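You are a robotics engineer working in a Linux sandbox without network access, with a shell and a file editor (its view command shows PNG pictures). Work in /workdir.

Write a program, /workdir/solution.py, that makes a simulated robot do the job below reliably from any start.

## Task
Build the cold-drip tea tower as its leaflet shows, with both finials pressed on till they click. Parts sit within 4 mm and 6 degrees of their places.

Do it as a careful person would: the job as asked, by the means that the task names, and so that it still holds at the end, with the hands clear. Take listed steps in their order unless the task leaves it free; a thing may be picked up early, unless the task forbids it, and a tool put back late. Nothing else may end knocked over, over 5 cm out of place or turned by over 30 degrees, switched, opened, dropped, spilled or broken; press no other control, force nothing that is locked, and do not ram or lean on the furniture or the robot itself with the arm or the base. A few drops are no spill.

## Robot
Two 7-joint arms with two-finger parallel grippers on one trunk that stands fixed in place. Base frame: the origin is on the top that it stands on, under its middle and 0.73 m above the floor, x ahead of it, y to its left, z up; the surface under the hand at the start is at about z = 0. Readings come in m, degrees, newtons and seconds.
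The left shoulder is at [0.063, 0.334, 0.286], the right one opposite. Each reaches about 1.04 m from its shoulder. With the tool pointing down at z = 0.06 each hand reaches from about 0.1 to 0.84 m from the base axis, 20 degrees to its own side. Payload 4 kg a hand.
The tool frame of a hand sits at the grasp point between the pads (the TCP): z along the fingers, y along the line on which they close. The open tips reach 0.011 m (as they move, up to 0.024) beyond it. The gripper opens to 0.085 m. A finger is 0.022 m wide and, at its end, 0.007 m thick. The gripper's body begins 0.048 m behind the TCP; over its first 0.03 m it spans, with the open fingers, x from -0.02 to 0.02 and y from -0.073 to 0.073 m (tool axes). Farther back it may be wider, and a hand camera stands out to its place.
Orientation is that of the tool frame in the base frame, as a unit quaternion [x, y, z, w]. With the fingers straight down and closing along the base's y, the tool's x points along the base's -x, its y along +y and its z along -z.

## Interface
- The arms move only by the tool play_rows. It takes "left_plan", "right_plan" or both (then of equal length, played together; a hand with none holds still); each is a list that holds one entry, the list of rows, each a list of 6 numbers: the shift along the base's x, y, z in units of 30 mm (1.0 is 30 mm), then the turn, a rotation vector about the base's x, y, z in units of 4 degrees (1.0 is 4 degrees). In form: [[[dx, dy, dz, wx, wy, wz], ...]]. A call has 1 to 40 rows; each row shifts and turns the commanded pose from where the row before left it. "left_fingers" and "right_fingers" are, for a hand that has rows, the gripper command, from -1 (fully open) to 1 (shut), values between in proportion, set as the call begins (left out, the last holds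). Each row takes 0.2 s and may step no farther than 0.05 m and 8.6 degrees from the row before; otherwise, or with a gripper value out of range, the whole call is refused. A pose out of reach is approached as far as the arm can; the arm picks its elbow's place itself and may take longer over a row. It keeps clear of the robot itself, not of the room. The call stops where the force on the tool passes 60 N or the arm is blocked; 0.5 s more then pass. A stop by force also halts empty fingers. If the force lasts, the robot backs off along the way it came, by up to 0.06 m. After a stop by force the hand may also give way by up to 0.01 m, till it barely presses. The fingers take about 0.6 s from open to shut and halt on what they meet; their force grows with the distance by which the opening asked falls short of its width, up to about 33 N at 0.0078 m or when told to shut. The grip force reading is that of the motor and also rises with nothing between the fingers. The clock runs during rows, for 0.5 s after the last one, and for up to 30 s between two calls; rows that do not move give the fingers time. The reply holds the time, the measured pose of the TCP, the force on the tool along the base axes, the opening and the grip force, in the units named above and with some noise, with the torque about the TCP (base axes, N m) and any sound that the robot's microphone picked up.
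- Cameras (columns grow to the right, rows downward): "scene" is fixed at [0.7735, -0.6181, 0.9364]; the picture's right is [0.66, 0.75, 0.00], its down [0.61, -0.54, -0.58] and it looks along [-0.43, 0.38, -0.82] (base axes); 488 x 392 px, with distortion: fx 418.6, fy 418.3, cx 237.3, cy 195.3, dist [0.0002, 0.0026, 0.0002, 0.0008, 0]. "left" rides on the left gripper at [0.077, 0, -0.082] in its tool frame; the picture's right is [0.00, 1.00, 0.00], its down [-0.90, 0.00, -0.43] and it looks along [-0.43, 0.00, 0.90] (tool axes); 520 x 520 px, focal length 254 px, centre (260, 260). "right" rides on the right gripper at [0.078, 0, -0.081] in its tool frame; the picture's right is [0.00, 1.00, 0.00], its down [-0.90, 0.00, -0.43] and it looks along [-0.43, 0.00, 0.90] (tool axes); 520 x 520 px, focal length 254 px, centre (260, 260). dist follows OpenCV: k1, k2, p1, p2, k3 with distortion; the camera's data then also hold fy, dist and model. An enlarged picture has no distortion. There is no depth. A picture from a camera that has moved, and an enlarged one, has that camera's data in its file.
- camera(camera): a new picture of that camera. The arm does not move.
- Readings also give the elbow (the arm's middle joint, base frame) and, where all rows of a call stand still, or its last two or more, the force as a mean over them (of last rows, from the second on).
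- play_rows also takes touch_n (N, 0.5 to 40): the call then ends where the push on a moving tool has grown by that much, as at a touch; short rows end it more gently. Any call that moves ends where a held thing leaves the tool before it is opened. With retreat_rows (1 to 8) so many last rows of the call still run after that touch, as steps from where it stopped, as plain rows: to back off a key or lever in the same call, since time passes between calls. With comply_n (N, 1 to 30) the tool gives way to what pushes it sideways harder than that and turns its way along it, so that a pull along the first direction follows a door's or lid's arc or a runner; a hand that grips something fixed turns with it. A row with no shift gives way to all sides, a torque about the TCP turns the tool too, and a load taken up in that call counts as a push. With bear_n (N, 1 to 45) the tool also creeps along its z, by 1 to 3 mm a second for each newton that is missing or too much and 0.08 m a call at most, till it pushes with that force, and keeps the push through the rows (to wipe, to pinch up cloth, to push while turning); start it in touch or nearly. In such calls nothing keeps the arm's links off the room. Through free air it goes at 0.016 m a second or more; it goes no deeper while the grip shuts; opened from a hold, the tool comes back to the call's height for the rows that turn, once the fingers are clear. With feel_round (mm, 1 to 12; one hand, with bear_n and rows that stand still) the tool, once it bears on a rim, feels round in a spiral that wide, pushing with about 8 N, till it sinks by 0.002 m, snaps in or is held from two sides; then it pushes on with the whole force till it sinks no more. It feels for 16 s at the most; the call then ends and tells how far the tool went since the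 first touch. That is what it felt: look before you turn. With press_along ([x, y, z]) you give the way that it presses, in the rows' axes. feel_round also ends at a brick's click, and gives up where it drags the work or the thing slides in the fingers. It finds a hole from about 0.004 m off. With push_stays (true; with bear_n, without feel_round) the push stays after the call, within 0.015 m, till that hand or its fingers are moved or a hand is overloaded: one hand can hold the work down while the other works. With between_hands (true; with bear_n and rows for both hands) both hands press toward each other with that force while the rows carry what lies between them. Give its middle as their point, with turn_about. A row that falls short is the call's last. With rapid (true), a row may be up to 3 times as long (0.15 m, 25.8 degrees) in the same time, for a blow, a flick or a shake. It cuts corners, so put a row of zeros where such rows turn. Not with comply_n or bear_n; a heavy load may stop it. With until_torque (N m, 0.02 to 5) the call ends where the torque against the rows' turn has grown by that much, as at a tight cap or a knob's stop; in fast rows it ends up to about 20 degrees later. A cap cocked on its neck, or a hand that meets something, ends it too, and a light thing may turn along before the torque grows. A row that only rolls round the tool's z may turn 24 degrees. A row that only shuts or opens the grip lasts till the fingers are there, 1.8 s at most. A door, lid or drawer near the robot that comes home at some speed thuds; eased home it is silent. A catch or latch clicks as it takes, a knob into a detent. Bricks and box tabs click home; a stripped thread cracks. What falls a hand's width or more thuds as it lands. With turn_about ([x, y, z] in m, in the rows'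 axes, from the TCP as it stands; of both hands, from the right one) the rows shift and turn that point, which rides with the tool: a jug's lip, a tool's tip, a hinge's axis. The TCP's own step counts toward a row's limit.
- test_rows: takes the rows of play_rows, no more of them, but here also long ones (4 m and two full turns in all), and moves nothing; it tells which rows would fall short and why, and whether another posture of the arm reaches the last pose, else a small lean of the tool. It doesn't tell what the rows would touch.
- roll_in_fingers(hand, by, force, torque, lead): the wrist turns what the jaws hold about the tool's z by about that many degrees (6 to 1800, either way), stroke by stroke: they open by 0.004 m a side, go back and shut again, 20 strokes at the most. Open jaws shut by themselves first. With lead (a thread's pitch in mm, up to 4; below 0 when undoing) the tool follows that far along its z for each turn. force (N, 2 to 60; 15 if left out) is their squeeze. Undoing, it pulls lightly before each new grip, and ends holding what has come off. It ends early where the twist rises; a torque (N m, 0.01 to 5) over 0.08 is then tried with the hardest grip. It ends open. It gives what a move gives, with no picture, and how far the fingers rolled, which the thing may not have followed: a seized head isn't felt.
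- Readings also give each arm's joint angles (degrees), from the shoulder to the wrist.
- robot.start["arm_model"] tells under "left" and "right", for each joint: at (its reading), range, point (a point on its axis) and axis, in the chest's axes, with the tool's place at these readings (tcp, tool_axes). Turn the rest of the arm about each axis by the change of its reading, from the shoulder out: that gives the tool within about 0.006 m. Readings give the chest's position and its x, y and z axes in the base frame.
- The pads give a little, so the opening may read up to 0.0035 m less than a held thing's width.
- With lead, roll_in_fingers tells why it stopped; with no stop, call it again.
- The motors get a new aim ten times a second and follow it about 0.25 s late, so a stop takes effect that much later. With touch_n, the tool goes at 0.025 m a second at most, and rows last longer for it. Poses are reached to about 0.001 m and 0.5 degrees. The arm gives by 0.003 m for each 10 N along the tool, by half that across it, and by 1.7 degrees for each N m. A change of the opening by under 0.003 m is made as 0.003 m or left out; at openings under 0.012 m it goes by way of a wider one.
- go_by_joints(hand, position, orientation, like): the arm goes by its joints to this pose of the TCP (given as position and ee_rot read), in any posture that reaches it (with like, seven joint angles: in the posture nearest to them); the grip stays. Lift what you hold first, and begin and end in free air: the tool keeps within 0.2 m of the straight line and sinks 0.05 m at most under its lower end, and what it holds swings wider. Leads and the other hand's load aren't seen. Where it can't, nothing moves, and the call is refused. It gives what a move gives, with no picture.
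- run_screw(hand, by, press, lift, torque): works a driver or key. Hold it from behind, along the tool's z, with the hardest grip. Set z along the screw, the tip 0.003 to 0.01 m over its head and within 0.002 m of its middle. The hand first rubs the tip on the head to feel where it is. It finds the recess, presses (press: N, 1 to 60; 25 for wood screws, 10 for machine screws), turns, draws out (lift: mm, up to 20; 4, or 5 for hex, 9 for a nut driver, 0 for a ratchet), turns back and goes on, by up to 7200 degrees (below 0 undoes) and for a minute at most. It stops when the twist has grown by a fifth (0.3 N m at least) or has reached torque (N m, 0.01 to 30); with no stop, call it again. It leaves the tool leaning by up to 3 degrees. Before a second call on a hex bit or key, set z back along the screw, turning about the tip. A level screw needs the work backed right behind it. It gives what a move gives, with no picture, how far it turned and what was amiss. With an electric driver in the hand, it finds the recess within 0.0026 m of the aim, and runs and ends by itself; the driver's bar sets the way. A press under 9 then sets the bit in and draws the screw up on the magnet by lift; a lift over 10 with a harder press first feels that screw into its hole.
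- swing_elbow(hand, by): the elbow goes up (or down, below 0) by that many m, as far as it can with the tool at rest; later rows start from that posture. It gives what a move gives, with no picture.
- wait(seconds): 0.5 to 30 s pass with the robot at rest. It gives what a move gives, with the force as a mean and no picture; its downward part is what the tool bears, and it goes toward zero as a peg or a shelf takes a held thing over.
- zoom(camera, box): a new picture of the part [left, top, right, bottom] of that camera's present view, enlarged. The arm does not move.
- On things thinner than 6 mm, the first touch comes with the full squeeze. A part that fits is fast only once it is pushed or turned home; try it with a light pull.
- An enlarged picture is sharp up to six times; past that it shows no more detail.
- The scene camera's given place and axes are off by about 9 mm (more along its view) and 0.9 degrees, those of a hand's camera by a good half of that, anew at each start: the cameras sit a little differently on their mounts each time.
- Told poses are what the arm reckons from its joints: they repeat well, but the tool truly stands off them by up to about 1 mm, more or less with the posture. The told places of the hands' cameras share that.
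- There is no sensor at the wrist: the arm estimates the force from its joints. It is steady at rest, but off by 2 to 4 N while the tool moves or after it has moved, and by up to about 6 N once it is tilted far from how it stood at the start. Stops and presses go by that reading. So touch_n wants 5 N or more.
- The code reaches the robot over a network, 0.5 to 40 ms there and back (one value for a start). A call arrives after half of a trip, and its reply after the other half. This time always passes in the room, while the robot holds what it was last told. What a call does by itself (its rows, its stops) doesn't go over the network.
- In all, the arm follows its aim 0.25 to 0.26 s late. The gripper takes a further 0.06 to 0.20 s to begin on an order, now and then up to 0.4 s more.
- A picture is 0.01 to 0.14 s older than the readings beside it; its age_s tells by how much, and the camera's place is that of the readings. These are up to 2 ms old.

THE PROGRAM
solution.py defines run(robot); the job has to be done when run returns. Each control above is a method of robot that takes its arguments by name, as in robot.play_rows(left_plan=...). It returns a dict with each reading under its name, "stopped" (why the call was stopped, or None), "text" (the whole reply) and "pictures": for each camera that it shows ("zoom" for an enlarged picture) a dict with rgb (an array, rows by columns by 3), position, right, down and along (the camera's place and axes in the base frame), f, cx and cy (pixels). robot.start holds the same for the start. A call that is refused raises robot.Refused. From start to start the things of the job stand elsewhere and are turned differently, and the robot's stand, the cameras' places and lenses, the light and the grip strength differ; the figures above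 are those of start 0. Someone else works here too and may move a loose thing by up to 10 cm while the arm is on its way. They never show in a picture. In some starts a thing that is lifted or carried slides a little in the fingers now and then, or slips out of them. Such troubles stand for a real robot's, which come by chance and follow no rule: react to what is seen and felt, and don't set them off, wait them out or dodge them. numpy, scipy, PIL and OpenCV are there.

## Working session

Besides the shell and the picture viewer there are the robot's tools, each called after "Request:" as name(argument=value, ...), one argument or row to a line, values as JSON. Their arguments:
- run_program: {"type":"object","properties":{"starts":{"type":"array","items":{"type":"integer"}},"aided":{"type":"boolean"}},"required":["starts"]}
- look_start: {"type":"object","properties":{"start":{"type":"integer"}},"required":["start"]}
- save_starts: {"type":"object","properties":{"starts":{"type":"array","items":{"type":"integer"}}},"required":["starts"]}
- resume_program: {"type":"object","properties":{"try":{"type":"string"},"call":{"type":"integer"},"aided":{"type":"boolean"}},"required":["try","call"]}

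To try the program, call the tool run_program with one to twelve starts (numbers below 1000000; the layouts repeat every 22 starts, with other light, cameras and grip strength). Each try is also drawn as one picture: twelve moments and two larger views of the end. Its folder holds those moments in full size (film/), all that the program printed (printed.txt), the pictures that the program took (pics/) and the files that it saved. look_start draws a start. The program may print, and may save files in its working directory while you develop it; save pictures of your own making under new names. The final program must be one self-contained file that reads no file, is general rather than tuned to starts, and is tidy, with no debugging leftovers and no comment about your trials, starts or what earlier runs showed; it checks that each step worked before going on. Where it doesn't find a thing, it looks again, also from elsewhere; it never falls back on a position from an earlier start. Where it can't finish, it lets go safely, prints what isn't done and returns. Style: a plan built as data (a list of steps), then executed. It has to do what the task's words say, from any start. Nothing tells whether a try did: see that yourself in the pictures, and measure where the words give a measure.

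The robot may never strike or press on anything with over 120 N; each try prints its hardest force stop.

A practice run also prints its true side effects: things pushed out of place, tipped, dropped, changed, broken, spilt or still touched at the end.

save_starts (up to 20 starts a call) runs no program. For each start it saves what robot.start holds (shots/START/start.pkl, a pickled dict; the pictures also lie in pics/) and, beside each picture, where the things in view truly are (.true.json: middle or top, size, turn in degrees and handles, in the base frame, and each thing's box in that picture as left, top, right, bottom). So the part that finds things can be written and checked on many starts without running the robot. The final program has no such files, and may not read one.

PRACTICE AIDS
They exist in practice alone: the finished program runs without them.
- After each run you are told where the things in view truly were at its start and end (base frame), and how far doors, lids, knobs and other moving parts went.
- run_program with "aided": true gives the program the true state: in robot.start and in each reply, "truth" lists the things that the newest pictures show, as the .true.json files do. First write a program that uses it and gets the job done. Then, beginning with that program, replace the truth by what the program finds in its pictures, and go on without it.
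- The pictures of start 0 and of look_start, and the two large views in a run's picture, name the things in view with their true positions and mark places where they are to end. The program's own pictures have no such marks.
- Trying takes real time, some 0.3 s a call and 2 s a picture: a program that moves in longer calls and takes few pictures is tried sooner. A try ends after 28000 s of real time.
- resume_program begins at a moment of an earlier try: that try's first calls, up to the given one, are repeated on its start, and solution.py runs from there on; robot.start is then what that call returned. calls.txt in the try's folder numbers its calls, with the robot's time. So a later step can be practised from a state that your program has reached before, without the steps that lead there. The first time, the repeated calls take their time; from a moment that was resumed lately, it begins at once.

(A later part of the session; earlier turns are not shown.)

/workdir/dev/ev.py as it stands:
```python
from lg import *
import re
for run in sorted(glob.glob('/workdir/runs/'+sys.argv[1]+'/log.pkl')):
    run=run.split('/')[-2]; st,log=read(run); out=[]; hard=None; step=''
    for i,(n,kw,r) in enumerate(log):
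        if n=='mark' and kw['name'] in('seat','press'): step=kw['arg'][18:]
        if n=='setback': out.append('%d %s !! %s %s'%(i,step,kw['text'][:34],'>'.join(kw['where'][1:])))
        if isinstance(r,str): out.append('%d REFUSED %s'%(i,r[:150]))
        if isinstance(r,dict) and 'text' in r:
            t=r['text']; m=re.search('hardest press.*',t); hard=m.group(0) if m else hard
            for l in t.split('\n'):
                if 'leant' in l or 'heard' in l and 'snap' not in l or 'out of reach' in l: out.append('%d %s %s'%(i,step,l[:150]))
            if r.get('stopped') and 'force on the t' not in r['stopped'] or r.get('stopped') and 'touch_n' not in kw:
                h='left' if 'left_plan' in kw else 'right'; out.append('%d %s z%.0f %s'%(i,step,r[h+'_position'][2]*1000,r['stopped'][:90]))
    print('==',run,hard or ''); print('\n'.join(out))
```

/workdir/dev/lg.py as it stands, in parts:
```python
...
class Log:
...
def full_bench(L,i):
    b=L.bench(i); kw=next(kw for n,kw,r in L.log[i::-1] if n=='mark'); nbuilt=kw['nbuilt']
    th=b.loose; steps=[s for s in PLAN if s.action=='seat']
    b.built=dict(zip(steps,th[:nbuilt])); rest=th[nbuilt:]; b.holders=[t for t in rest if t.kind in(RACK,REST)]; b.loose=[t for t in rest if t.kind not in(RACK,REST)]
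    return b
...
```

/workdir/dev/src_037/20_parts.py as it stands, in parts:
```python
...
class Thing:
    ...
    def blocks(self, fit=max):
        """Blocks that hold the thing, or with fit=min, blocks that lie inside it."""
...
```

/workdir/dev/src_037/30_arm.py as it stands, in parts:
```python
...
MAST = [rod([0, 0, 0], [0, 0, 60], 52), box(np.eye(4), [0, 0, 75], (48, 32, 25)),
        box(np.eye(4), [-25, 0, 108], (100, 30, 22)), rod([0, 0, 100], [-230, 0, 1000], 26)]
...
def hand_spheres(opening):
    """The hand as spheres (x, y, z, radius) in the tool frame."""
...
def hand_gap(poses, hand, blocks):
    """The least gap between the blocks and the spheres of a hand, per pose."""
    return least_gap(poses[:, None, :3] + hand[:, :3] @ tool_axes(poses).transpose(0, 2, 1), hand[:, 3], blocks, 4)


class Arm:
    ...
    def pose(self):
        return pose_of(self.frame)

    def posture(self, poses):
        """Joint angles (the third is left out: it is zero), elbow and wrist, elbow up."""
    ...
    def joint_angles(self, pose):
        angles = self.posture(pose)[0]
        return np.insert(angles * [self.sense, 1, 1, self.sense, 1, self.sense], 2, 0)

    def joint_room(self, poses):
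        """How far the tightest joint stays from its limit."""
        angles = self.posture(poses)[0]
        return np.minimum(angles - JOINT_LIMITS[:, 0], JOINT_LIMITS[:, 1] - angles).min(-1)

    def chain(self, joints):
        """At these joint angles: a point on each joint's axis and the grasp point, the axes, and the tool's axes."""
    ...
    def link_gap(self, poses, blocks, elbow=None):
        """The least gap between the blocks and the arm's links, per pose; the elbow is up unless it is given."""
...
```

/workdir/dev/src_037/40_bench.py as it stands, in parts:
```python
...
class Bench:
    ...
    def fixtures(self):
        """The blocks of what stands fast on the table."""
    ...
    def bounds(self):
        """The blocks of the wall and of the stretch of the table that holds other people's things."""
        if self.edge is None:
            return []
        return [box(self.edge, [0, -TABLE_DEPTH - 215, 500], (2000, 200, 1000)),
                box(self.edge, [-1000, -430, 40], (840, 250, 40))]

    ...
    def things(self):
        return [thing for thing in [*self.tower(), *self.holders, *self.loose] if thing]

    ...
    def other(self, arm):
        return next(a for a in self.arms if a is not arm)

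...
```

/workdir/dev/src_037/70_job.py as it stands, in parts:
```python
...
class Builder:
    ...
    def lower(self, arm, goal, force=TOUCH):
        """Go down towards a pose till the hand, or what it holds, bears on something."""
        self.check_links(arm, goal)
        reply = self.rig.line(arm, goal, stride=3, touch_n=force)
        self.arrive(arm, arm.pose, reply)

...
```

```bash
cd /workdir/dev; cat rec.py tail.py fake.py fk.sh mk.sh
```

```text
import pickle as _pk, time as _tm
class _Rec:
    def __init__(s,robot): s._r=robot; s.start=robot.start; s.Refused=robot.Refused; s.log=[]; s.n=0; s.t0=_tm.time()
    def __getattr__(s,name):
        def f(**kw):
            try: r=getattr(s._r,name)(**kw)
            except s.Refused as e:
                s.log.append((name,kw,str(e))); raise
            q=dict(r); q['pictures']={k:{**p,'rgb':cv2.imencode('.png',np.ascontiguousarray(p['rgb']))[1]} for k,p in r.get('pictures',{}).items()}
            s.log.append((name,kw,q)); return r
        return f
    def save(s): _pk.dump((s.start,s.log),open('log.pkl','wb'))

# ---- dev only
_run=run; _LOG=[]
def _wrap_fit():
    global fit
    f0=fit
    def fit(views,things,freedoms,blocks):
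        b=[t.frame.copy() for t in things]; q=f0(views,things,freedoms,blocks)
        fr=sys._getframe(1)
        while fr.f_code.co_name in('fit_any_way','fit_loose','fit_resting','fit_best','fit_tower','<listcomp>'): fr=fr.f_back
        who=fr.f_code.co_name
        if who!='find': _R.log.append(('fit',dict(who=who,q=q,kinds=[t.kind.name for t in things],before=b,after=[t.frame.copy() for t in things],freedoms=np.array(freedoms,float),views=[v.n for v in views],blocks=[(x.frame,x.half,x.round) for x in blocks]),None))
        return q
import sys,traceback
def run(robot):
    global _R
    _R=_Rec(robot); _wrap_fit()
    p0=Rig.picture
    def picture(s,arm,around=None,margin=0):
        v=p0(s,arm,around,margin); v.n=len(_R.log)-1
        _R.log.append(('view',dict(n=v.n,mount=arm.mount.copy(),datum=arm.datum.copy(),camera=arm.camera.copy(),held=arm.held and (arm.held.kind.name,arm.held.frame.copy())),None)); return v
    Rig.picture=picture
    def mark(name):
        m=getattr(Builder,name)
        def w(s,*a,**k):
            b=s.bench
            _R.log.append(('mark',dict(name=name,arg=str(a[0]) if a and isinstance(a[0],(Step,Exception)) else '',things=[(t.kind.name,t.frame.copy()) for t in b.things()],nbuilt=len(b.built),held=[(x.name,x.held.kind.name,x.held.frame.copy()) for x in b.arms if x.held],edge=b.edge,leaflet=b.leaflet and b.leaflet.frame,mounts={x.name:x.mount.copy() for x in b.arms}),None))
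            try: return m(s,*a,**k)
            except Setback as e:
                if name in('seat','press','get_ready','recover'): _R.log.append(('setback',dict(text=str(e),where=[f'{f.name}' for f in traceback.extract_tb(e.__traceback__) if f.name!='w']),None))
                raise
        setattr(Builder,name,w)
    for n in ('get_ready','seat','press','recover','pick','line_up','let_go','shift','search','put_down','find_tower','stand_back','lower'):
        if hasattr(Builder,n): mark(n)
    try: _run(_R)
    finally:
        _R.save(); print('t',[r['time'] for _,_,r in _R.log if isinstance(r,dict) and 'time' in r][-1],'real',round(_tm.time()-_R.t0))
"""Kinematic dry run of the plan with perfect sight."""
from held import *
import layouts, traceback
from t17 import true_leaflet
def known():
    try: return pickle.load(open('lay.pkl','rb'))
    except Exception: pass
    K={}
    for run in sorted(glob.glob('/workdir/runs/0[12][0-9]_*/log.pkl')):
        run=run.split('/')[-2]; s=int(run.split('start')[1])%22
        if run<'019': continue
        L=Log(run); m=marks(L,'seat')
        if not m: continue
        b=full_bench(L,m[0]); K[s]=dict(edge=b.edge,leaflet=true_leaflet(L)[0].frame@frame_at([-10,0,17.3]),things=[(t.kind.name,t.frame) for t in b.things()])
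    pickle.dump(K,open('lay.pkl','wb')); return K
RNG=np.random.default_rng(0)
class FakeRig(Rig):
    def __init__(s,arms): s.arms=arms; s.snaps=0; s.time=0; s.b=None
    def set(s,arm,frame):
        for _ in range(3):
            points,axes,turn=arm.chain(arm.joints); J=np.vstack([np.cross(axes,points[7]-points[:7]).T/1000,axes.T])
            w=np.append((frame[:3,3]-points[7])/1000,cv2.Rodrigues(frame[:3,:3]@turn.T)[0])
            arm.joints=arm.joints+np.degrees(J.T@np.linalg.solve(J@J.T+1e-5*np.eye(6),w))
        arm.frame=arm.aim=frame
        if arm.held: arm.held.frame=frame@arm.grip
    def call(s,*a,**k): return dict(stopped=None,text='')
    def picture(s,*a): return None
    def play(s,arm,poses,opening=None,**o):
        for p in poses: s.set(arm,tool_frame(p)); s.time+=0.2
        if opening is not None: arm.opening=opening
        return s.call()
    def fingers(s,arm,opening):
        arm.opening=opening
        if opening==0: arm.opening=min(s.b.loose,key=lambda t:np.linalg.norm(t.points-arm.pose[:3],axis=1).min()).kind.width
    def unfold(s,arm,pose): s.n=getattr(s,'n',0)+1; arm.joints=arm.joint_angles(pose); s.set(arm,tool_frame(pose)); return s.call()
class Fake(Builder):
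    def __init__(s,b):
        s.bench=b; s.rig=FakeRig(b.arms); s.rig.b=b; s.pressed=[]; s.notes=[]
        for a in b.arms: s.rig.unfold(a,b.park_pose(a))
    def sight(s,*a): pass
    check_neighbours=inspect=search=sight
    def sight_tower(s,*a): return [0]
    def lower(s,arm,goal,force=8): s.check_links(arm,goal); s.rig.line(arm,raised(goal,4))
    def press(s,step): s.rig.snaps=len(s.pressed)-1; Builder.press(s,step)
    def put_down(s,arm,pose): s.notes.append('%s:%s%d>%d'%(arm.held.kind.name[:3],arm.name[0],arm.source[4],pose[4])); th=arm.held; Builder.put_down(s,arm,pose); th.frame=moved(th.frame,th.middle,np.r_[RNG.uniform(-3,3,2),0,0,0,RNG.uniform(-10,10)])
layouts.fit=layouts.fit_held=lambda *a:1
K=known(); layouts.ATTEMPTS=6
def bench(s):
    b=bench_of(s); b.leaflet=None; T=truth_of(s); left=b.holders[0].foot[1]>0
    for t in T:
        if t['name']=='leaflet': b.leaflet=Thing(LEAFLET,frame_at(np.array(t['centre'])*1000,t['yaw']+90,-60)@frame_at([-10,0,17.3]))
    if s==7: b.loose.append(Thing(FINIAL,stood(FINIAL,FINIAL.stances[0],np.array([400,30,0.]),30)))
    k=K.get(s) or K[1 if left else 9]
    b.edge=k['edge']; b.leaflet=b.leaflet or Thing(LEAFLET,k['leaflet'])
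    if s in K:
        th=[Thing(KINDS[n],f) for n,f in k['things']]; b.loose+=[t for t in th if t.kind in(BREW,FLASK) and not any(o.kind is t.kind for o in b.loose)]
    return b
def shake(b,rng):
    for t in b.loose:
        if t.kind is FINIAL or t.kind in(BREW,FLASK,BASKET,WATER,LID) and rng.random()<0.25:
            f=t.frame
            for _ in range(50):
                t.frame=f; t.frame=moved(f,t.middle,np.r_[level(rng.uniform(0,360))*rng.uniform(0,100),0,0,rng.uniform(-180,180)*(t.kind is FINIAL)])
                if b.on_table(t.middle,40) and min(x.distance(t.points).min() for x in b.fixtures()+[x for o in b.things() if o is not t for x in o.blocks()])>15: break
            else: t.frame=f
if __name__=='__main__':
    for a in sys.argv[1:]:
        s=int(a); b=bench(s%22)
        if s>=22: shake(b,np.random.default_rng(s))
        plan=[st for st in PLAN if any(t.kind is st.kind for t in b.loose)]
        plan=[st for st in plan if st.on is BASE or any(p.kind is st.on for p in plan)]
        F=Fake(b); t0=time.time(); left=F.carry_out(plan); F.stand_back(); print(s,'LEFT %d'%len(left) if left else 'ok',F.notes,'u%d %.0fs %.0fs'%(F.rig.n,F.rig.time,time.time()-t0),flush=True)
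#!/bin/bash
# fk.sh from to
export OMP_NUM_THREADS=1 OPENBLAS_NUM_THREADS=1; cd /workdir/dev
timeout ${T:-570} python fake.py $(seq $1 2 $2) > o1.txt 2>&1 &  timeout ${T:-570} python fake.py $(seq $(($1+1)) 2 $2) > o2.txt 2>&1; wait
cat o1.txt o2.txt | uniq | sed "s/panel 6: seat the//; s/'fin://g; s/'//g" | cut -c1-150 | awk '/^[0-9]+ ok/{n++; if(p)print; p=0; next}{print; p=($0 !~ /^[0-9]+ LEFT/)}END{print n" ok"}'
#!/bin/bash
cd /workdir; cat dev/src/[1-7]*.py > solution.py; [ "$1" = final ] || cat dev/rec.py dev/tail.py >> solution.py; python -c "import ast;ast.parse(open('solution.py').read())"; wc -l solution.py
```

```bash
cd /workdir/dev; python lg.py 037_start256 335 385 | grep -v "   fit" | cut -c1-220; echo; python lg.py 037_start263 860 960 | grep -v "   fit" | cut -c1-220
```

```text
337 play r 4  t280 [ 298.  -166.9  187.   -47.2   14.8] o56.1 f [ 0.  1. -1.] q3 -8  
338 zoom right [109, 36, 424, 351]
342 zoom right [124, 97, 436, 409]
353 play r 3 {'touch_n': 14} t283 [ 298.2 -166.7  171.5  -46.6   14.8] o56.1 f [-1.  1. -1.] q3 -8  
354 ## lower 
355 play r 14 {'touch_n': 8} t286 [ 298.3 -166.6  136.5  -46.6   14.8] o56.1 f [-1.  1. -0.] q3 -8 stopped in row 14 (right hand): the force on the t 
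356 wait r 0 {'seconds': 1} t288 [ 298.2 -166.7  136.6  -46.6   14.8] o56.1 f [-2.  1. -1.] q3 -8  
357 ## let_go 
358 play r 1 {'fingers': -0.74} t289 [ 298.2 -166.6  136.5  -46.6   14.8] o74.8 f [-2.  1. -1.] q3 -8  
359 play r 6  t290 [ 298.4 -167.3  185.9  -46.6   14.8] o74.8 f [-0.  1. -1.] q3 -7  
360 zoom right [143, 88, 404, 349]
363 ## seat panel 4: seat the brew glass
364 ## pick 
365 play r 40 {'fingers': -0.6} t301 [  55.5 -109.3  234.9  205.8   26.6] o68.0 f [2. 2. 0.] q3 -65  
366 !! {'text': 'no clear path for the right hand', 'where': ['seat', 'fetch', 'pick', 'take_hold', 'overlook', 'go', 'refuse']}
367 ## recover no clear path for the right hand
368 !! {'text': 'no clear path for the right hand', 'where': ['recover', 'park', 'go', 'refuse']}
369 ## recover no clear path for the right hand
370 !! {'text': 'no clear path for the right hand', 'where': ['recover', 'park', 'go', 'refuse']}
371 ## recover no clear path for the right hand
372 !! {'text': 'no clear path for the right hand', 'where': ['recover', 'park', 'go', 'refuse']}
373 ## recover no clear path for the right hand
374 !! {'text': 'no clear path for the right hand', 'where': ['recover', 'park', 'go', 'refuse']}
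375 ## recover no clear path for the right hand
376 !! {'text': 'no clear path for the right hand', 'where': ['recover', 'park', 'go', 'refuse']}
377 ## recover no clear path for the right hand
378 !! {'text': 'no clear path for the right hand', 'where': ['recover', 'park', 'go', 'refuse']}
379 ## recover no clear path for the right hand
380 !! {'text': 'no clear path for the right hand', 'where': ['recover', 'park', 'go', 'refuse']}
381 ## recover no clear path for the right hand
382 !! {'text': 'no clear path for the right hand', 'where': ['recover', 'park', 'go', 'refuse']}
383 ## recover no clear path for the right hand
384 !! {'text': 'no clear path for the right hand', 'where': ['recover', 'park', 'go', 'refuse']}

881 play l 17 {'touch_n': 8} t601 [-49.3 277.7  78.7 233.   30.2] o40.4 f [ 0. -1.  0.] q3 -20  
882 zoom left [209, 179, 295, 265]
885 play l 1  t602 [-49.3 277.7  78.5 231.8  30.2] o40.4 f [ 0. -3.  0.] q3 -20  
886 !! {'text': 'no clear path for the left hand', 'where': ['seat', 'fetch', 'shift', 'pick', 'take_hold', 'slide', 'check_links', 'refuse']}
887 ## recover no clear path for the left hand
888 play l 13 {'touch_n': 15} t605 [-49.8 277.8 138.6 231.8  30.1] o40.4 f [ 1. -1.  0.] q3 -24  
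889 play l 31  t616 [228.8 538.4 460.8  44.    0. ] o40.4 f [ 2. -1. -1.] q3 57  
890 go_b l 0  t620 [228.6 538.5 461.   44.    0.2] o40.4 f [ 0. -1.  1.] q3 2  
891 play l 6  t622 [220.1 674.7 430.1  65.1   0. ] o40.4 f [ 2. -3. -0.] q3 11  
892 ## search 
893 ## seat panel 6: seat the finial (second)
894 ## shift 
895 play r 28 {'fingers': -1.0} t628 [ 20.4 179.3 354.1 124.8 -14.9] o85.2 f [-1.  1.  0.] q3 -30  
896 go_b r 0  t630 [ 20.5 179.5 354.2 124.8 -14.9] o85.2 f [-1.  0. -1.] q3 -2  
897 play r 5 {'fingers': -1.0} t632 [ 20.7 178.6 224.9 124.8 -15. ] o85.2 f [-0.  1.  1.] q3 -5  
898 camera right 
900 zoom right [219, 117, 305, 203]
902 play r 2 {'fingers': -1.0} t633 [ 21.9 179.2 225.3 124.8 -15. ] o85.2 f [-1.  0.  1.] q3 -5  
903 camera right 
905 zoom right [218, 117, 304, 203]
907 zoom right [218, 117, 304, 203]
940 ## pick 
941 play r 32  t648 [ 428.4 -238.   429.9   14.     0.1] o85.2 f [-1.  1.  2.] q3 34  
942 go_b r 0  t650 [ 428.3 -238.4  430.    14.     0.1] o85.2 f [-1.  1. -0.] q3 1  
943 play l 32 {'fingers': 0.06} t659 [ 36.9 158.5 253.1 252.7   6.4] o40.4 f [ 1. -1. -1.] q3 -53  
944 go_b l 0  t663 [ 36.9 158.6 253.  252.6   6.5] o40.4 f [ 2. -0. -1.] q3 -2  
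945 play l 9 {'fingers': 0.06} t666 [-50.4 279.  160.3 232.7  29.9] o40.4 f [ 1.  0. -1.] q3 -26  
946 zoom left [211, 100, 297, 186]
```

```bash
cd /workdir/dev; python ev.py '037*' | cut -c1-170 | uniq -f1 | head -90
```

```text
== 037_start247 
844 finial (second) !! no clear path for the right hand fetch>shift>pick>take_hold>overlook>go>refuse
1005 finial (second) heard: thud
1005 finial (second) z194 stopped in row 37 (right hand): the held thing left the tool; the commanded pose is now th
1007 finial (second) !! the finial is not where it was fetch>shift>put_down>go>arrive>check_hold
1093 finial (second) !! no clear path for the left hand fetch>pick>take_hold>overlook>go>refuse
== 037_start250 

== 037_start251 
123 flask !! the flask is not where it was fetch>pick>take_hold>sight
476 leaf basket heard: thud
476 leaf basket z212 stopped in row 6 (right hand): the held thing left the tool; the commanded pose is now the
478 leaf basket !! the leaf basket is not where it wa <genexpr>>offer>line_up>overlook>go>arrive>check_hold
570 brass column (first) heard: thud
570 brass column (first) z269 stopped in row 11 (right hand): the held thing left the tool; the commanded pose is now th
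572 brass column (first) !! the brass column is not where it w <genexpr>>offer>line_up>overlook>go>arrive>check_hold
1205 lid z61 stopped in row 5 (left hand): the held thing left the tool; the commanded pose is now the 
1207 lid !! the lid is not where it was fetch>pick>rise>slide>arrive>check_hold
== 037_start252 
381 brew glass z232 stopped in row 5 (left hand): the held thing left the tool; the commanded pose is now the 
383 brew glass !! the brew glass is not where it was <genexpr>>offer>line_up>overlook>go>arrive>check_hold
475 leaf basket !! the leaf basket is not where it wa fetch>pick>take_hold>sight
== 037_start253 
187 walnut column (first) !! the walnut column is not where it  fetch>pick>take_hold>check_neighbours>sight
608 brass column (second) !! the brass column has slipped down  fetch>pick>rise>slide>arrive>check_hold
616 brass column (second) !! no clear path for the right hand put_back>put_down>refuse
800 finial (first) !! the finial is not where it was fetch>shift>pick>take_hold
== 037_start254 
120 flask !! the flask is not where it was fetch>pick>take_hold>sight
1041 finial (second) z79 stopped in row 3 (right hand): the held thing left the tool; the commanded pose is now the
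1043 finial (second) !! the finial is not where it was fetch>shift>put_down>lower>arrive>check_hold
== 037_start255 
709 finial (first) z95 stopped in row 34 (right hand): the held thing left the tool; the commanded pose is now th
711 finial (first) !! the finial is not where it was fetch>shift>put_down>go>arrive>check_hold
786 finial (first) !! no clear path for the right hand fetch>shift>put_down>go>refuse
1026 finial (second) z108 stopped in row 10 (right hand): the held thing left the tool; the commanded pose is now th
1028 finial (second) !! the finial is not where it was fetch>shift>put_down>go>arrive>check_hold
1088 finial (second) !! no clear path for the right hand fetch>shift>pick>take_hold>slide>check_links>refuse
== 037_start256 
366 brew glass !! no clear path for the right hand fetch>pick>take_hold>overlook>go>refuse
368 brew glass !! no clear path for the right hand park>go>refuse
== 037_start258 
179 walnut column (first) !! the walnut column is not where it  fetch>pick>take_hold>sight
479 leaf basket !! the leaf basket is not where it wa fetch>pick>take_hold>sight
== 037_start259 
940 finial (second) !! no clear path for the right hand fetch>pick>take_hold>slide>check_links>refuse
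1141 lid !! the lid is not where it was fetch>pick>take_hold
1175 lid z88 stopped in row 6 (right hand): the held thing left the tool; the commanded pose is now the
1177 lid !! the lid is not where it was fetch>pick>rise>slide>arrive>check_hold
1212 lid z89 stopped in row 1 (right hand): the held thing left the tool; the commanded pose is now the
1214 lid !! the lid is not where it was <genexpr>>offer>line_up>overlook>go>arrive>check_hold
== 037_start263 
886 finial (second) !! no clear path for the left hand fetch>shift>pick>take_hold>slide>check_links>refuse
1041 finial (second) !! no clear path for the left hand fetch>shift>pick>take_hold>overlook>go>refuse
1139 finial (second) !! no clear path for the left hand fetch>shift>pick>take_hold>slide>check_links>refuse
1244 REFUSED it found no way there; nothing moved
1245 finial (second) !! go_by_joints was refused: it found fetch>shift>put_down>go>raise_elbow>unfold>call
1248 REFUSED it found no way there; nothing moved
1249 finial (second) !! go_by_joints was refused: it found put_back>put_down>go>raise_elbow>unfold>call
1252 REFUSED it found no way there; nothing moved
1253 finial (second) !! go_by_joints was refused: it found put_back>put_down>go>raise_elbow>unfold>call
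1256 REFUSED it found no way there; nothing moved
1257 finial (second) !! go_by_joints was refused: it found put_back>put_down>go>raise_elbow>unfold>call
1260 REFUSED it found no way there; nothing moved
1261 finial (second) !! go_by_joints was refused: it found put_back>put_down>go>raise_elbow>unfold>call
1264 REFUSED it found no way there; nothing moved
1265 finial (second) !! go_by_joints was refused: it found put_back>put_down>go>raise_elbow>unfold>call
1268 REFUSED it found no way there; nothing moved
1269 finial (second) !! go_by_joints was refused: it found put_back>put_down>go>raise_elbow>unfold>call
1272 REFUSED it found no way there; nothing moved
1273 finial (second) !! go_by_joints was refused: it found put_back>put_down>go>raise_elbow>unfold>call
1276 REFUSED it found no way there; nothing moved
1277 finial (second) !! go_by_joints was refused: it found put_back>put_down>go>raise_elbow>unfold>call
1280 REFUSED it found no way there; nothing moved
1281 finial (second) !! go_by_joints was refused: it found put_back>put_down>go>raise_elbow>unfold>call
1284 REFUSED it found no way there; nothing moved
1285 finial (second) !! go_by_joints was refused: it found put_back>put_down>go>raise_elbow>unfold>call
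1288 REFUSED it found no way there; nothing moved
1289 finial (second) !! go_by_joints was refused: it found put_back>put_down>go>raise_elbow>unfold>call
1292 REFUSED it found no way there; nothing moved
== 037_start277 
```

```bash
cd /workdir/dev; python lg.py 037_start263 943 1250 | grep -v "   fit\|zoom\|camera" | cut -c1-200; python lg.py 037_start259 1120 1260 | grep -v "camera" | cut -c1-170
```

```text
943 play l 32 {'fingers': 0.06} t659 [ 36.9 158.5 253.1 252.7   6.4] o40.4 f [ 1. -1. -1.] q3 -53  
944 go_b l 0  t663 [ 36.9 158.6 253.  252.6   6.5] o40.4 f [ 2. -0. -1.] q3 -2  
945 play l 9 {'fingers': 0.06} t666 [-50.4 279.  160.3 232.7  29.9] o40.4 f [ 1.  0. -1.] q3 -26  
979 play l 17 {'touch_n': 8} t671 [-49.  276.7  78.8 232.3  30.1] o40.4 f [ 1. -0.  2.] q3 -21  
983 play l 1  t672 [-48.9 276.8  78.7 232.2  30.1] o40.4 f [1. 0. 2.] q3 -21  
984 !! {'text': 'no clear path for the left hand', 'where': ['seat', 'fetch', 'shift', 'pick', 'take_hold', 'slide', 'check_links', 'refuse']}
985 ## recover no clear path for the left hand
986 play l 13 {'touch_n': 15} t675 [-48.3 277.4 138.7 232.3  30. ] o40.4 f [ 0.  0. -0.] q3 -25  
987 play l 31  t685 [229.6 539.1 460.4  44.    0. ] o40.4 f [ 1. -1.  1.] q3 57  
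988 go_b l 0  t690 [229.6 539.4 460.3  44.    0.2] o40.4 f [ 2. -1.  0.] q3 3  
989 play l 6  t692 [220.2 675.4 429.2  65.    0.1] o40.4 f [ 1. -2.  0.] q3 8  
990 ## search 
991 ## seat panel 6: seat the finial (second)
992 ## shift 
993 play l 39 {'fingers': -1.0} t700 [ 40.4 132.7 205.4 143.3 -13.1] o85.2 f [ 0. -2.  1.] q3 -64  
994 go_b l 0  t704 [ 40.6 132.4 205.5 143.1 -13.2] o85.2 f [ 1. -2.  0.] q3 -29  
995 play l 6 {'fingers': -1.0} t706 [-17.3 175.4 176.4 105.8 -14.8] o85.2 f [-0. -0. -1.] q3 -41  
996 go_b l 0  t708 [-17.3 175.5 176.5 105.6 -14.7] o85.2 f [ 0. -0. -1.] q3 -7  
1001 play l 5 {'fingers': -1.0} t710 [ 31.8 187.5 224.6 131.5 -15.2] o85.2 f [ 1. -0. -0.] q3 6  
1039 ## pick 
1040 play l 19 {'fingers': 0.06} t723 [-54.6 258.8 172.4 220.2  24.4] o39.6 f [ 0. -2.  0.] q3 -96  
1041 !! {'text': 'no clear path for the left hand', 'where': ['seat', 'fetch', 'shift', 'pick', 'take_hold', 'overlook', 'go', 'refuse']}
1042 ## recover no clear path for the left hand
1043 play l 40  t736 [356.4 492.5 405.5  29.9   4.1] o39.6 f [-1. -0. -0.] q3 -94  
1044 play l 2  t737 [331.5 551.2 412.   39.8   3.1] o39.6 f [-1. -2. -1.] q3 -94  
1045 go_b l 0  t743 [331.3 551.  411.5  39.5   3.3] o39.6 f [ 1.  1. -2.] q3 -2  
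1046 play l 6  t745 [220.4 674.3 429.8  64.9   0.3] o39.6 f [ 2. -0. -1.] q3 11  
1047 ## search 
1048 ## seat panel 6: seat the finial (second)
1049 ## shift 
1050 play r 27 {'fingers': -1.0} t751 [ 20.2 179.9 385.8 125.1 -15.1] o85.2 f [-1. -0.  1.] q3 -37  
1051 go_b r 0  t754 [ 20.1 179.9 386.  125.1 -15.2] o85.2 f [-1.  1. -0.] q3 -3  
1052 play r 6 {'fingers': -1.0} t755 [ 19.9 180.  224.6 125.1 -15. ] o85.2 f [-0. -1.  0.] q3 -3  
1057 play r 2 {'fingers': -1.0} t756 [ 19.9 180.  225.1 125.1 -15.2] o85.2 f [-0. -0.  0.] q3 -3  
1095 ## pick 
1096 play r 32  t770 [ 428.3 -238.6  429.6   13.9    0.2] o85.2 f [-2.  0.  2.] q3 35  
1097 go_b r 0  t772 [ 428.6 -238.5  429.2   13.9    0.2] o85.2 f [-1.  0.  1.] q3 -0  
1098 play l 32 {'fingers': 0.06} t781 [ 37.1 158.4 253.3 253.1   6.4] o39.6 f [ 1. -2.  0.] q3 -52  
1099 go_b l 0  t785 [ 37.2 158.4 253.9 253.    6.1] o39.6 f [2. 0. 1.] q3 -3  
1100 play l 9 {'fingers': 0.06} t787 [-50.1 279.2 160.6 232.6  29.9] o39.6 f [ 0. -2.  0.] q3 -25  
1134 play l 17 {'touch_n': 8} t792 [-48.2 277.   78.7 232.8  30. ] o39.6 f [ 1. -2.  0.] q3 -21  
1138 play l 1  t793 [-48.2 277.1  78.8 231.7  30.1] o39.6 f [-0. -1.  2.] q3 -21  
1139 !! {'text': 'no clear path for the left hand', 'where': ['seat', 'fetch', 'shift', 'pick', 'take_hold', 'slide', 'check_links', 'refuse']}
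1140 ## recover no clear path for the left hand
1141 play l 13 {'touch_n': 15} t796 [-48.6 277.  138.8 231.8  29.7] o39.6 f [ 0. -2. -2.] q3 -25  
1142 play l 31  t806 [229.5 539.  460.6  44.   -0.1] o39.6 f [ 2. -0.  0.] q3 57  
1143 go_b l 0  t810 [229.7 538.8 460.7  44.   -0.4] o39.6 f [-1. -2.  1.] q3 3  
1144 play l 6  t812 [219.8 675.1 429.2  65.    0.2] o39.6 f [ 1.  0. -1.] q3 8  
1145 ## search 
1146 ## seat panel 6: seat the finial (second)
1147 ## shift 
1148 play l 39 {'fingers': -1.0} t821 [ 41.3 133.2 205.3 143.5 -13.3] o85.2 f [ 0. -2. -1.] q3 -63  
1149 go_b l 0  t824 [ 41.5 132.7 205.5 143.7 -13.3] o85.2 f [ 2. -2. -1.] q3 -33  
1150 play l 6 {'fingers': -1.0} t826 [-17.8 174.4 176.8 106.2 -14.9] o85.2 f [ 1. -2. -0.] q3 -45  
1151 go_b l 0  t828 [-17.6 174.5 176.8 106.4 -14.9] o85.2 f [ 1. -1.  0.] q3 -8  
1156 play l 5 {'fingers': -1.0} t830 [ 32.1 187.8 225.  131.3 -15. ] o85.2 f [ 1. -0.  0.] q3 7  
1194 ## pick 
1195 play l 20 {'fingers': 0.06} t842 [-52.8 268.6 165.8 226.8  27.1] o40.0 f [ 2. -2.  0.] q3 -98  
1196 play l 2 {'fingers': 0.06} t843 [-50.9 277.6 160.4 233.5  29.9] o40.0 f [-1. -3. -0.] q3 -100  
1230 play l 17 {'touch_n': 8} t848 [-50.4 277.1  78.2 232.4  30.2] o40.0 f [ 2. -3.  1.] q3 -114  
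1234 play l 1  t849 [-49.5 277.3  77.9 231.9  30.2] o40.0 f [-0. -1.  1.] q3 -114  
1235 play l 10 {'touch_n': 8} t852 [-49.6 277.4  28.4 231.5  30.1] o40.0 f [-1. -2.  2.] q3 -122  
1239 play l 1  t853 [-49.6 277.5  28.6 231.5  30. ] o40.0 f [-1. -2.  2.] q3 -122  
1240 play l 1 {'fingers': 1.0} t854 [-49.6 277.5  28.7 231.5  30. ] o21.6 f [-1. -3.  1.] q3 -122  
1241 play l 6  t855 [-49.9 277.3  78.3 231.4  30.1] o21.6 f [ 0. -1. -2.] q3 -114  
1242 ## put_down 
1243 play l 28  t865 [142.8 -28.8 197.2 253.7  -5. ] o21.6 f [ 0. -2. -2.] q3 -115  
1244 go_by_joints REFUSED it found no way there; nothing moved
1245 !! {'text': 'go_by_joints was refused: it found no way there; nothing moved', 'where': ['seat', 'fetch', 'shift', 'put_down', 'go', 'raise_elbow', 'unfold', 'call']}
1246 ## recover go_by_joints was refused: it found no way there; nothing moved
1247 ## put_down 
1248 go_by_joints REFUSED it found no way there; nothing moved
1249 !! {'text': 'go_by_joints was refused: it found no way there; nothing moved', 'where': ['recover', 'put_back', 'put_down', 'go', 'raise_elbow', 'unfold', 'call']}
1120    fit inspect water glass 1 q 0.75 [-0.1  0.1  0. ] [0. 0. 0.]
1121 ## seat panel 8: seat the lid
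1122 ## pick 
1123 play l 21  t728 [219.5 674.8 430.2  65.    0.2] o76.0 f [0. 1. 0.] q3 51  
1124 go_b l 0  t731 [219.1 674.7 430.4  64.9   0.4] o76.0 f [ 0. -0. -2.] q3 2  
1125 play r 23 {'fingers': -0.79} t736 [109.7 210.4 160.2 -29.9  15. ] o76.5 f [-2.  1.  0.] q3 0  
1126 zoom right [208, 134, 308, 234]
1128    fit sight lid 1 q 0.82 [0.4 0.  0. ] [0. 0. 0.]
1129 play r 15 {'touch_n': 8} t740 [109.3 210.4  87.6 -30.   14.9] o76.5 f [-2.  2.  0.] q3 -1  
1130 zoom right [197, 172, 316, 291]
1132    fit sight lid 1 q 0.78 [0.1 0.2 0. ] [0. 0. 0.]
1133 play r 1  t741 [109.5 210.4  88.  -29.9  14.9] o76.5 f [-2.  2.  0.] q3 -1  
1134 play r 12 {'touch_n': 8} t744 [109.6 210.6  27.9 -30.   14.9] o76.5 f [-3.  1.  1.] q3 -2  
1135 zoom right [177, 225, 337, 385]
1137    fit sight lid 1 q 0.45 [ 0. -0.  0.] [0. 0. 0.]
1138 play r 1  t745 [109.5 210.7  28.4 -29.9  14.9] o76.5 f [-3.  1.  1.] q3 -2  
1139 play r 1 {'fingers': 1.0} t746 [109.6 210.7  28.4 -29.9  14.9] o0.0 f [-3.  1.  1.] q3 -2  
1140 play r 1 {'fingers': -0.79} t748 [109.3 210.2  28.5 -29.9  14.9] o76.0 f [-2.  1.  1.] q3 -2  
1141 !! {'text': 'the lid is not where it was', 'where': ['seat', 'fetch', 'pick', 'take_hold']}
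1142 ## recover the lid is not where it was
1143 play r 12 {'touch_n': 15} t751 [109.6 210.9  88.7 -29.9  14.9] o76.0 f [-2.  1. -0.] q3 -1  
1144 ## search 
1145 play r 7 {'fingers': -1.0} t753 [185.6 224.7 253.1   9.8  30.1] o84.8 f [-3.  1. -1.] q3 -19  
1148 play r 23 {'fingers': -1.0} t758 [ 97.   87.5 233.5  84.9 -14.6] o84.8 f [-2.  0.  1.] q3 -35  
1149 go_b r 0  t760 [ 96.5  87.7 234.4  84.9 -14.8] o85.3 f [-1.  1.  0.] q3 -4  
1152 play r 2 {'fingers': -1.0} t762 [ 97.7  81.8 253.3  84.8 -14.9] o85.3 f [-0.  1.  0.] q3 -5  
1155 play r 12 {'fingers': -1.0} t765 [164.2 190.4 307.3 160.    0. ] o84.8 f [-1.  1. -0.] q3 -14  
1158 ## seat panel 8: seat the lid
1159 ## pick 
1160 play r 28 {'fingers': -0.79} t773 [149.9 129.6 160.1  59.7  15. ] o76.0 f [-1.  2.  0.] q3 -5  
1161 zoom right [208, 134, 308, 234]
1163    fit sight lid 1 q 0.81 [ 0.3 -0.4  0. ] [0. 0. 0.]
1164 play r 15 {'touch_n': 8} t777 [150.  129.8  88.1  60.2  15. ] o76.0 f [-2.  1.  0.] q3 -3  
1165 zoom right [199, 173, 317, 291]
1167    fit sight lid 1 q 0.76 [-0.1 -0.   0. ] [0. 0. 0.]
1168 play r 1  t778 [150.2 129.9  87.6  60.2  14.9] o76.0 f [-2.  1.  1.] q3 -3  
1169 play r 12 {'touch_n': 8} t781 [149.8 129.7  27.7  60.2  15. ] o76.0 f [-1.  1.  0.] q3 -4  
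1170 zoom right [179, 227, 339, 387]
1172    fit sight lid 1 q 0.77 [-0.  0.  0.] [0. 0. 0.]
1173 play r 1  t782 [149.8 129.8  27.7  60.2  14.9] o76.0 f [-2.  1.  0.] q3 -4  
1174 play r 1 {'fingers': 1.0} t784 [149.7 129.9  27.8  59.8  14.9] o58.0 f [-1.  1.  0.] q3 -3  
1175 play r 6  t786 [149.8 129.8  87.7  59.8  14.7] o26.0 f [-1.  2. -1.] q3 -4 stopped in row 6 (right hand): the held thing left 
1176 wait r 0 {'seconds': 1} t787 [149.7 129.7  87.6  59.8  14.7] o0.0 f [-1.  2. -1.] q3 -4  
1177 !! {'text': 'the lid is not where it was', 'where': ['seat', 'fetch', 'pick', 'rise', 'slide', 'arrive', 'check_hold']}
1178 ## recover the lid is not where it was
1179 play r 12 {'touch_n': 15} t790 [150.  129.4 148.   59.7  14.6] o0.0 f [-1.  2. -1.] q3 -4  
1180 ## search 
1181 play r 9 {'fingers': -1.0} t792 [157.9 128.6 265.2   3.9  15.2] o85.3 f [-2.  2. -0.] q3 6  
1184 play r 9 {'fingers': -1.0} t795 [ 75.5  26.8 233.8  54.3 -15.1] o85.3 f [-1.  1.  0.] q3 -5  
1187 play r 5 {'fingers': -1.0} t797 [138.6  69.1 278.8  79.1  -0.2] o85.3 f [-2.  1.  0.] q3 -8  
1190 play r 12 {'fingers': -1.0} t800 [140.4 132.  263.8 153.9  15.2] o85.3 f [-1.  0.  1.] q3 -22  
1193 ## seat panel 8: seat the lid
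1194 ## pick 
1195 play r 27 {'fingers': -0.79} t807 [147.6 132.7 158.9  60.3  14.8] o76.0 f [-3.  1.  1.] q3 -11  
1196 zoom right [208, 136, 308, 236]
1198    fit sight lid 1 q 0.77 [ 0.2 -0.3  0. ] [0. 0. 0.]
1199 play r 15 {'touch_n': 8} t811 [147.4 132.3  88.5  60.2  14.9] o76.0 f [-2.  2.  1.] q3 -10  
1200 zoom right [199, 172, 317, 290]
1202    fit sight lid 1 q 0.75 [-0.1  0.   0. ] [0. 0. 0.]
1203 play r 1  t812 [147.4 132.3  88.5  60.2  14.9] o76.0 f [-2.  2.  1.] q3 -10  
1204 play r 12 {'touch_n': 8} t815 [147.6 132.4  28.4  59.8  14.9] o76.0 f [-2.  2.  1.] q3 -10  
1205 zoom right [178, 226, 336, 384]
1207    fit sight lid 1 q 0.77 [ 0. -0.  0.] [0. 0. 0.]
1208 play r 1  t816 [147.5 132.5  28.9  59.8  15. ] o76.0 f [-2.  2.  1.] q3 -10  
1209 play r 1 {'fingers': 1.0} t817 [147.5 132.6  28.9  59.8  15. ] o57.2 f [-2.  2.  1.] q3 -10  
1210 play r 7  t819 [147.6 132.6  89.2  59.8  15. ] o57.2 f [-2.  1. -0.] q3 -10  
1211 ## line_up 
1212 play r 22  t820 [147.5 132.7  89.1  59.8  15. ] o23.2 f [-2.  1. -0.] q3 -10 stopped in row 1 (right hand): the held thing left 
1213 wait r 0 {'seconds': 1} t821 [147.5 132.7  89.1  59.8  15. ] o0.0 f [-2.  1. -0.] q3 -10  
1214 !! {'text': 'the lid is not where it was', 'where': ['seat', '<genexpr>', 'offer', 'line_up', 'overlook', 'go', 'arrive', 'check_hold']}
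1215 ## recover the lid is not where it was
1216 play r 13 {'touch_n': 15} t824 [147.4 132.6 149.2  59.8  15. ] o0.0 f [-2.  2. -2.] q3 -11  
1217 ## search 
1218 play r 9 {'fingers': -1.0} t828 [156.  131.8 264.3   4.3  15.1] o84.8 f [-2.  1.  0.] q3 -2  
1221 play r 12 {'fingers': -1.0} t831 [123.5   8.7 233.5  79.3 -15.2] o84.8 f [ 0.  1. -0.] q3 -13  
1224 play r 4 {'fingers': -1.0} t832 [135.6  71.7 277.3  79.3  -0. ] o84.8 f [-2.  1.  0.] q3 -13  
1227 play r 12 {'fingers': -1.0} t835 [138.3 135.1 264.8 154.6  15.1] o84.8 f [-2.  0.  0.] q3 -24  
1230 ## seat panel 8: seat the lid
1231 ## pick 
1232 play r 28 {'fingers': -0.79} t843 [142.3 131.5 159.6  44.9  15.2] o76.0 f [-1.  1. -0.] q3 -12  
1233 zoom right [207, 132, 309, 234]
1235    fit sight lid 1 q 0.80 [ 0.5 -0.3  0. ] [0. 0. 0.]
1236 play r 15 {'touch_n': 8} t847 [141.9 131.8  89.2  44.8  15.2] o76.0 f [-1.  2.  1.] q3 -11  
1237 zoom right [199, 169, 320, 290]
1239    fit sight lid 1 q 0.76 [-0.  -0.1  0. ] [0. 0. 0.]
1240 play r 1  t848 [141.9 132.   89.5  44.8  15.1] o76.0 f [-1.  2.  1.] q3 -11  
1241 play r 13 {'touch_n': 8} t851 [141.8 132.3  29.3  44.8  15.2] o76.0 f [-2.  2.  1.] q3 -11  
1242 zoom right [182, 223, 341, 382]
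1244    fit sight lid 1 q 0.72 [-0.1  0.1  0. ] [0. 0. 0.]
1245 play r 1  t852 [141.8 132.5  29.7  44.8  15.1] o76.0 f [-2.  2.  1.] q3 -11  
1246 play r 1 {'fingers': 1.0} t853 [141.8 132.5  29.8  44.8  15.1] o57.6 f [-2.  2.  1.] q3 -11  
1247 play r 7  t855 [141.9 131.9  89.8  44.8  15.1] o57.6 f [-2.  1. -1.] q3 -11  
1248 ## line_up 
1249 play r 19  t860 [315.5  65.3 374.8 -30.9  15.1] o57.6 f [-2.  2. -1.] q3 5  
1250 zoom right [68, 7, 344, 283]
1252    fit sight_tower base 13 q 0.65 [ 1.1 -1.1  0. ] [0.  0.  0.4]
1253    fit sight_tower base 13 q 0.65 [ 1.2 -1.   0. ] [0.  0.  0.4]
1254 play r 3  t862 [350.9 126.2 365.1 -30.7  15.1] o57.6 f [-2.  2. -0.] q3 4  
1255 zoom right [151, 7, 428, 284]
1257    fit sight_tower base 13 q 0.66 [ 0.  -0.1  0.2] [ 0.  0. -0.]
1258    fit sight_tower base 13 q 0.67 [ 0.  -0.1  0.2] [ 0.  0. -0.]
1259 play r 3  t864 [334.3  93.8 351.3 -30.8  15.1] o57.6 f [-2.  2.  1.] q3 4  
```

```bash
cd /workdir/dev; cat > t63.py <<'E'
from lg import *
np.set_printoptions(precision=0,suppress=True,linewidth=200)
def names(b,arm):
    out=[('mast%d'%i,x) for i,x in enumerate(MAST)]+[('ped_%s%d'%(a.name,i),x) for a in b.arms for i,x in enumerate(a.pedestal)]
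    out+=[('leaf%d'%i,x) for i,x in enumerate(b.fixtures()[8:])]+[('bound',x) for x in b.bounds()]
    o=b.other(arm); out+=[('other%d'%i,x) for i,x in enumerate(o.blocks(o.pose))]
    out+=[(t.kind.name,x) for t in b.things() for x in t.blocks()]
    return out
def tell(L,i,h):
    b=full_bench(L,i); a=L.arms[h]; pts=a.chain(a.joints)[0]; p=a.pose[None]
    print(i,'pose',a.pose,'q',a.joints,'up',a.joint_angles(a.pose),'elbow',pts[3],'up',a.posture(a.pose)[1],'wrist',pts[5],'room %.0f'%a.joint_room(a.pose))
    for what,f in (('link',lambda x:a.link_gap(p,[x],pts[3][None])[0]),('linkup',lambda x:a.link_gap(p,[x])[0]),('hand',lambda x:hand_gap(p,hand_spheres(a.opening),[x])[0])):
        g=sorted((round(f(x)),n) for n,x in names(b,a)); print('    ',what,g[:3])
    return b,a
if __name__=='__main__':
    L=Log(sys.argv[1])
    for i in sys.argv[3:]: tell(L,int(i),sys.argv[2])
E
python t63.py 037_start256 right 364 365; python t63.py 037_start263 left 943 944 945 979 993 994 995 996 1040 1196 1235 1243
```

```text
364 pose [ 298. -167.  186.  -47.   15.] q [ 13.  11.  -7. 122. -15.  54. -57.] up [ 20.  11.   0. 122. -17.  54. -56.] elbow [ 140. -317.  699.] up [ 136. -303.  699.] wrist [ 352. -226.  485.] room 19
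     link [(60, 'base'), (60, 'base'), (60, 'base')]
     linkup [(60, 'base'), (60, 'base'), (60, 'base')]
     hand [(44, 'shelf'), (60, 'base'), (60, 'base')]
365 pose [  56. -109.  235.  206.   27.] q [ 41. -20. -65. 132.  10.  52.  94.] up [129.  -6.   0. 134.  30.  62.  61.] elbow [ -48. -436.  679.] up [  87. -363.  704.] wrist [ -69. -170.  512.] room 7
     link [(-3, 'bound'), (60, 'base'), (60, 'base')]
     linkup [(60, 'base'), (60, 'base'), (60, 'base')]
     hand [(49, 'mast3'), (54, 'ped_right1'), (60, 'base')]
943 pose [ 37. 158. 253. 253.   6.] q [ 23. -21. -53. 125. -14.  74.  39.] up [ 99. -10.   0. 127.   1.  70.   8.] elbow [-82. 398. 676.] up [ 72. 404. 700.] wrist [ 26. 126. 561.] room 14
     link [(60, 'base'), (60, 'base'), (60, 'base')]
     linkup [(60, 'base'), (60, 'base'), (60, 'base')]
     hand [(41, 'ped_left1'), (45, 'mast3'), (60, 'base')]
944 pose [ 37. 159. 253. 253.   7.] q [ 96. -10.  -2. 126.   1.  70.   8.] up [ 99. -10.   0. 126.   1.  70.   8.] elbow [ 73. 403. 700.] up [ 72. 403. 700.] wrist [ 26. 125. 561.] room 15
     link [(60, 'base'), (60, 'base'), (60, 'base')]
     linkup [(60, 'base'), (60, 'base'), (60, 'base')]
     hand [(42, 'ped_left1'), (45, 'mast3'), (60, 'base')]
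945 pose [-50. 279. 160. 233.  30.] q [118.  16. -26. 133.  -2.  61. -16.] up [140.  14.   0. 134.  -7.  62.  -7.] elbow [ 13. 227. 691.] up [-16. 265. 694.] wrist [-145.  156.  428.] room 7
     link [(60, 'base'), (60, 'base'), (60, 'base')]
     linkup [(60, 'base'), (60, 'base'), (60, 'base')]
     hand [(19, 'ped_left1'), (36, 'ped_left0'), (60, 'base')]
979 pose [-49. 277.  79. 232.  30.] q [123.  31. -21. 138.   4.  42. -20.] up [139.  29.   0. 139.  -9.  42.  -4.] elbow [-52. 145. 647.] up [-94. 197. 654.] wrist [-144.  154.  346.] room 2
     link [(50, 'mast3'), (60, 'base'), (60, 'base')]
     linkup [(60, 'base'), (60, 'base'), (60, 'base')]
     hand [(30, 'ped_left1'), (31, 'bound'), (36, 'ped_left0')]
993 pose [ 40. 133. 205. 143. -13.] q [ 18.   3. -64. 128.  -7.  60. 138.] up [ 81.  -0.   0. 130. -11.  60. 141.] elbow [ 80. 333. 706.] up [ 60. 331. 707.] wrist [ 96.  90. 507.] room 11
     link [(60, 'base'), (60, 'base'), (60, 'base')]
     linkup [(60, 'base'), (60, 'base'), (60, 'base')]
     hand [(50, 'mast3'), (52, 'ped_left1'), (60, 'base')]
994 pose [ 41. 132. 206. 143. -13.] q [ 52.   1. -29. 129. -10.  60. 142.] up [ 81.   0.   0. 129. -11.  61. 142.] elbow [ 67. 331. 706.] up [ 60. 330. 707.] wrist [ 97.  90. 507.] room 12
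     link [(60, 'base'), (60, 'base'), (60, 'base')]
     linkup [(60, 'base'), (60, 'base'), (60, 'base')]
     hand [(50, 'mast3'), (52, 'ped_left1'), (60, 'base')]
995 pose [-17. 175. 176. 106. -15.] q [ 64.   6. -41. 133.  -5.  56. 151.] up [104.   3.   0. 134.  -9.  56. 156.] elbow [ 82. 300. 705.] up [ 54. 308. 706.] wrist [  4.  99. 476.] room 4
     link [(53, 'mast3'), (60, 'base'), (60, 'base')]
     linkup [(50, 'mast3'), (60, 'base'), (60, 'base')]
     hand [(26, 'ped_left1'), (53, 'ped_left0'), (60, 'base')]
996 pose [-17. 176. 176. 106. -15.] q [ 97.   3.  -7. 134.  -8.  56. 156.] up [104.   3.   0. 134.  -9.  56. 156.] elbow [ 62. 306. 706.] up [ 54. 308. 706.] wrist [  4. 100. 476.] room 4
     link [(51, 'mast3'), (60, 'base'), (60, 'base')]
     linkup [(50, 'mast3'), (60, 'base'), (60, 'base')]
     hand [(26, 'ped_left1'), (53, 'ped_left0'), (60, 'base')]
1040 pose [-55. 259. 172. 220.  24.] q [ 22. -29. -96. 131. -20.  71.  37.] up [144.   9.   0. 133.  -2.  63.  -3.] elbow [-131.  421.  650.] up [  6. 291. 701.] wrist [-152.  176.  454.] room 8
     link [(60, 'base'), (60, 'base'), (60, 'base')]
     linkup [(60, 'base'), (60, 'base'), (60, 'base')]
     hand [(34, 'ped_left1'), (57, 'ped_left0'), (60, 'base')]
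1196 pose [-51. 278. 160. 234.  30.] q [  12.  -34. -100.  132.  -24.   74.   35.] up [139.  14.   0. 134.  -7.  62.  -8.] elbow [-176.  393.  629.] up [-16. 264. 694.] wrist [-142.  153.  428.] room 7
     link [(60, 'base'), (60, 'base'), (60, 'base')]
     linkup [(60, 'base'), (60, 'base'), (60, 'base')]
     hand [(19, 'ped_left1'), (37, 'ped_left0'), (60, 'base')]
1235 pose [-50. 277.  28. 232.  30.] q [  -4.  -54. -122.  139.  -48.   56.   55.] up [140.  39.   0. 140. -11.  30.  -0.] elbow [-284.  318.  528.] up [-144.  157.  611.] wrist [-147.  156.  296.] room 1
     link [(60, 'base'), (60, 'base'), (60, 'base')]
     linkup [(40, 'mast3'), (60, 'base'), (60, 'base')]
     hand [(7, 'finial'), (7, 'finial'), (8, 'bound')]
1243 pose [143. -29. 197. 254.  -5.] q [ -60.  -24. -115.  113.  -31.   57.   66.] up [ 75.  13.   0. 114.  -4.  49.  34.] elbow [-41. 185. 668.] up [ 85. 239. 696.] wrist [152.  -3. 505.] room 27
     link [(60, 'base'), (60, 'base'), (60, 'base')]
     linkup [(60, 'base'), (60, 'base'), (60, 'base')]
     hand [(60, 'base'), (60, 'base'), (60, 'base')]
```

```bash
cd /workdir/dev; cat > t64.py <<'E'
from lg import *
for run,ents in (('037_start256',[365]),('037_start263',[945,983,1040,1243])):
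    L=Log(run)
    for at in ents: print(run,at,sum(m not in('mark','view','fit','setback') for m,_,_ in L.log[:at+1]),L.log[at][2]['time'])
E
python t64.py; tail -3 /workdir/runs/037_start256/calls.txt | cut -c1-200; grep -n "301" /workdir/runs/037_start256/calls.txt | head -3 | cut -c1-200
cat > /workdir/solution.py <<'E'
import numpy as np
def run(robot):
    s=robot.start
    h='left' if 'left_position' in s and abs(s['left_joint angles'][2])>abs(s['right_joint angles'][2]) else 'right'
    print(h,s[h+'_joint angles'],s[h+'_elbow'],s[h+'_position'],s['time'])
    for by in (0.3,0.3,0.02,0.005):
        try: r=robot.swing_elbow(hand=h,by=by)
        except robot.Refused as e: print('refused',e); continue
        print(by,r[h+'_joint angles'],r[h+'_elbow'],r[h+'_position'],r['time'],r['stopped'],[l for l in r['text'].split('\n') if 'elbow' in l.lower() and '_elbow' not in l])
E
```

```text
037_start256 365 171 301.3
037_start263 945 368 665.5
037_start263 983 372 672.0
037_start263 1040 387 722.8
037_start263 1243 435 865.1
169 290.3 s play_rows
170 290.3 s zoom
171 301.3 s play_rows
171:171 301.3 s play_rows
```

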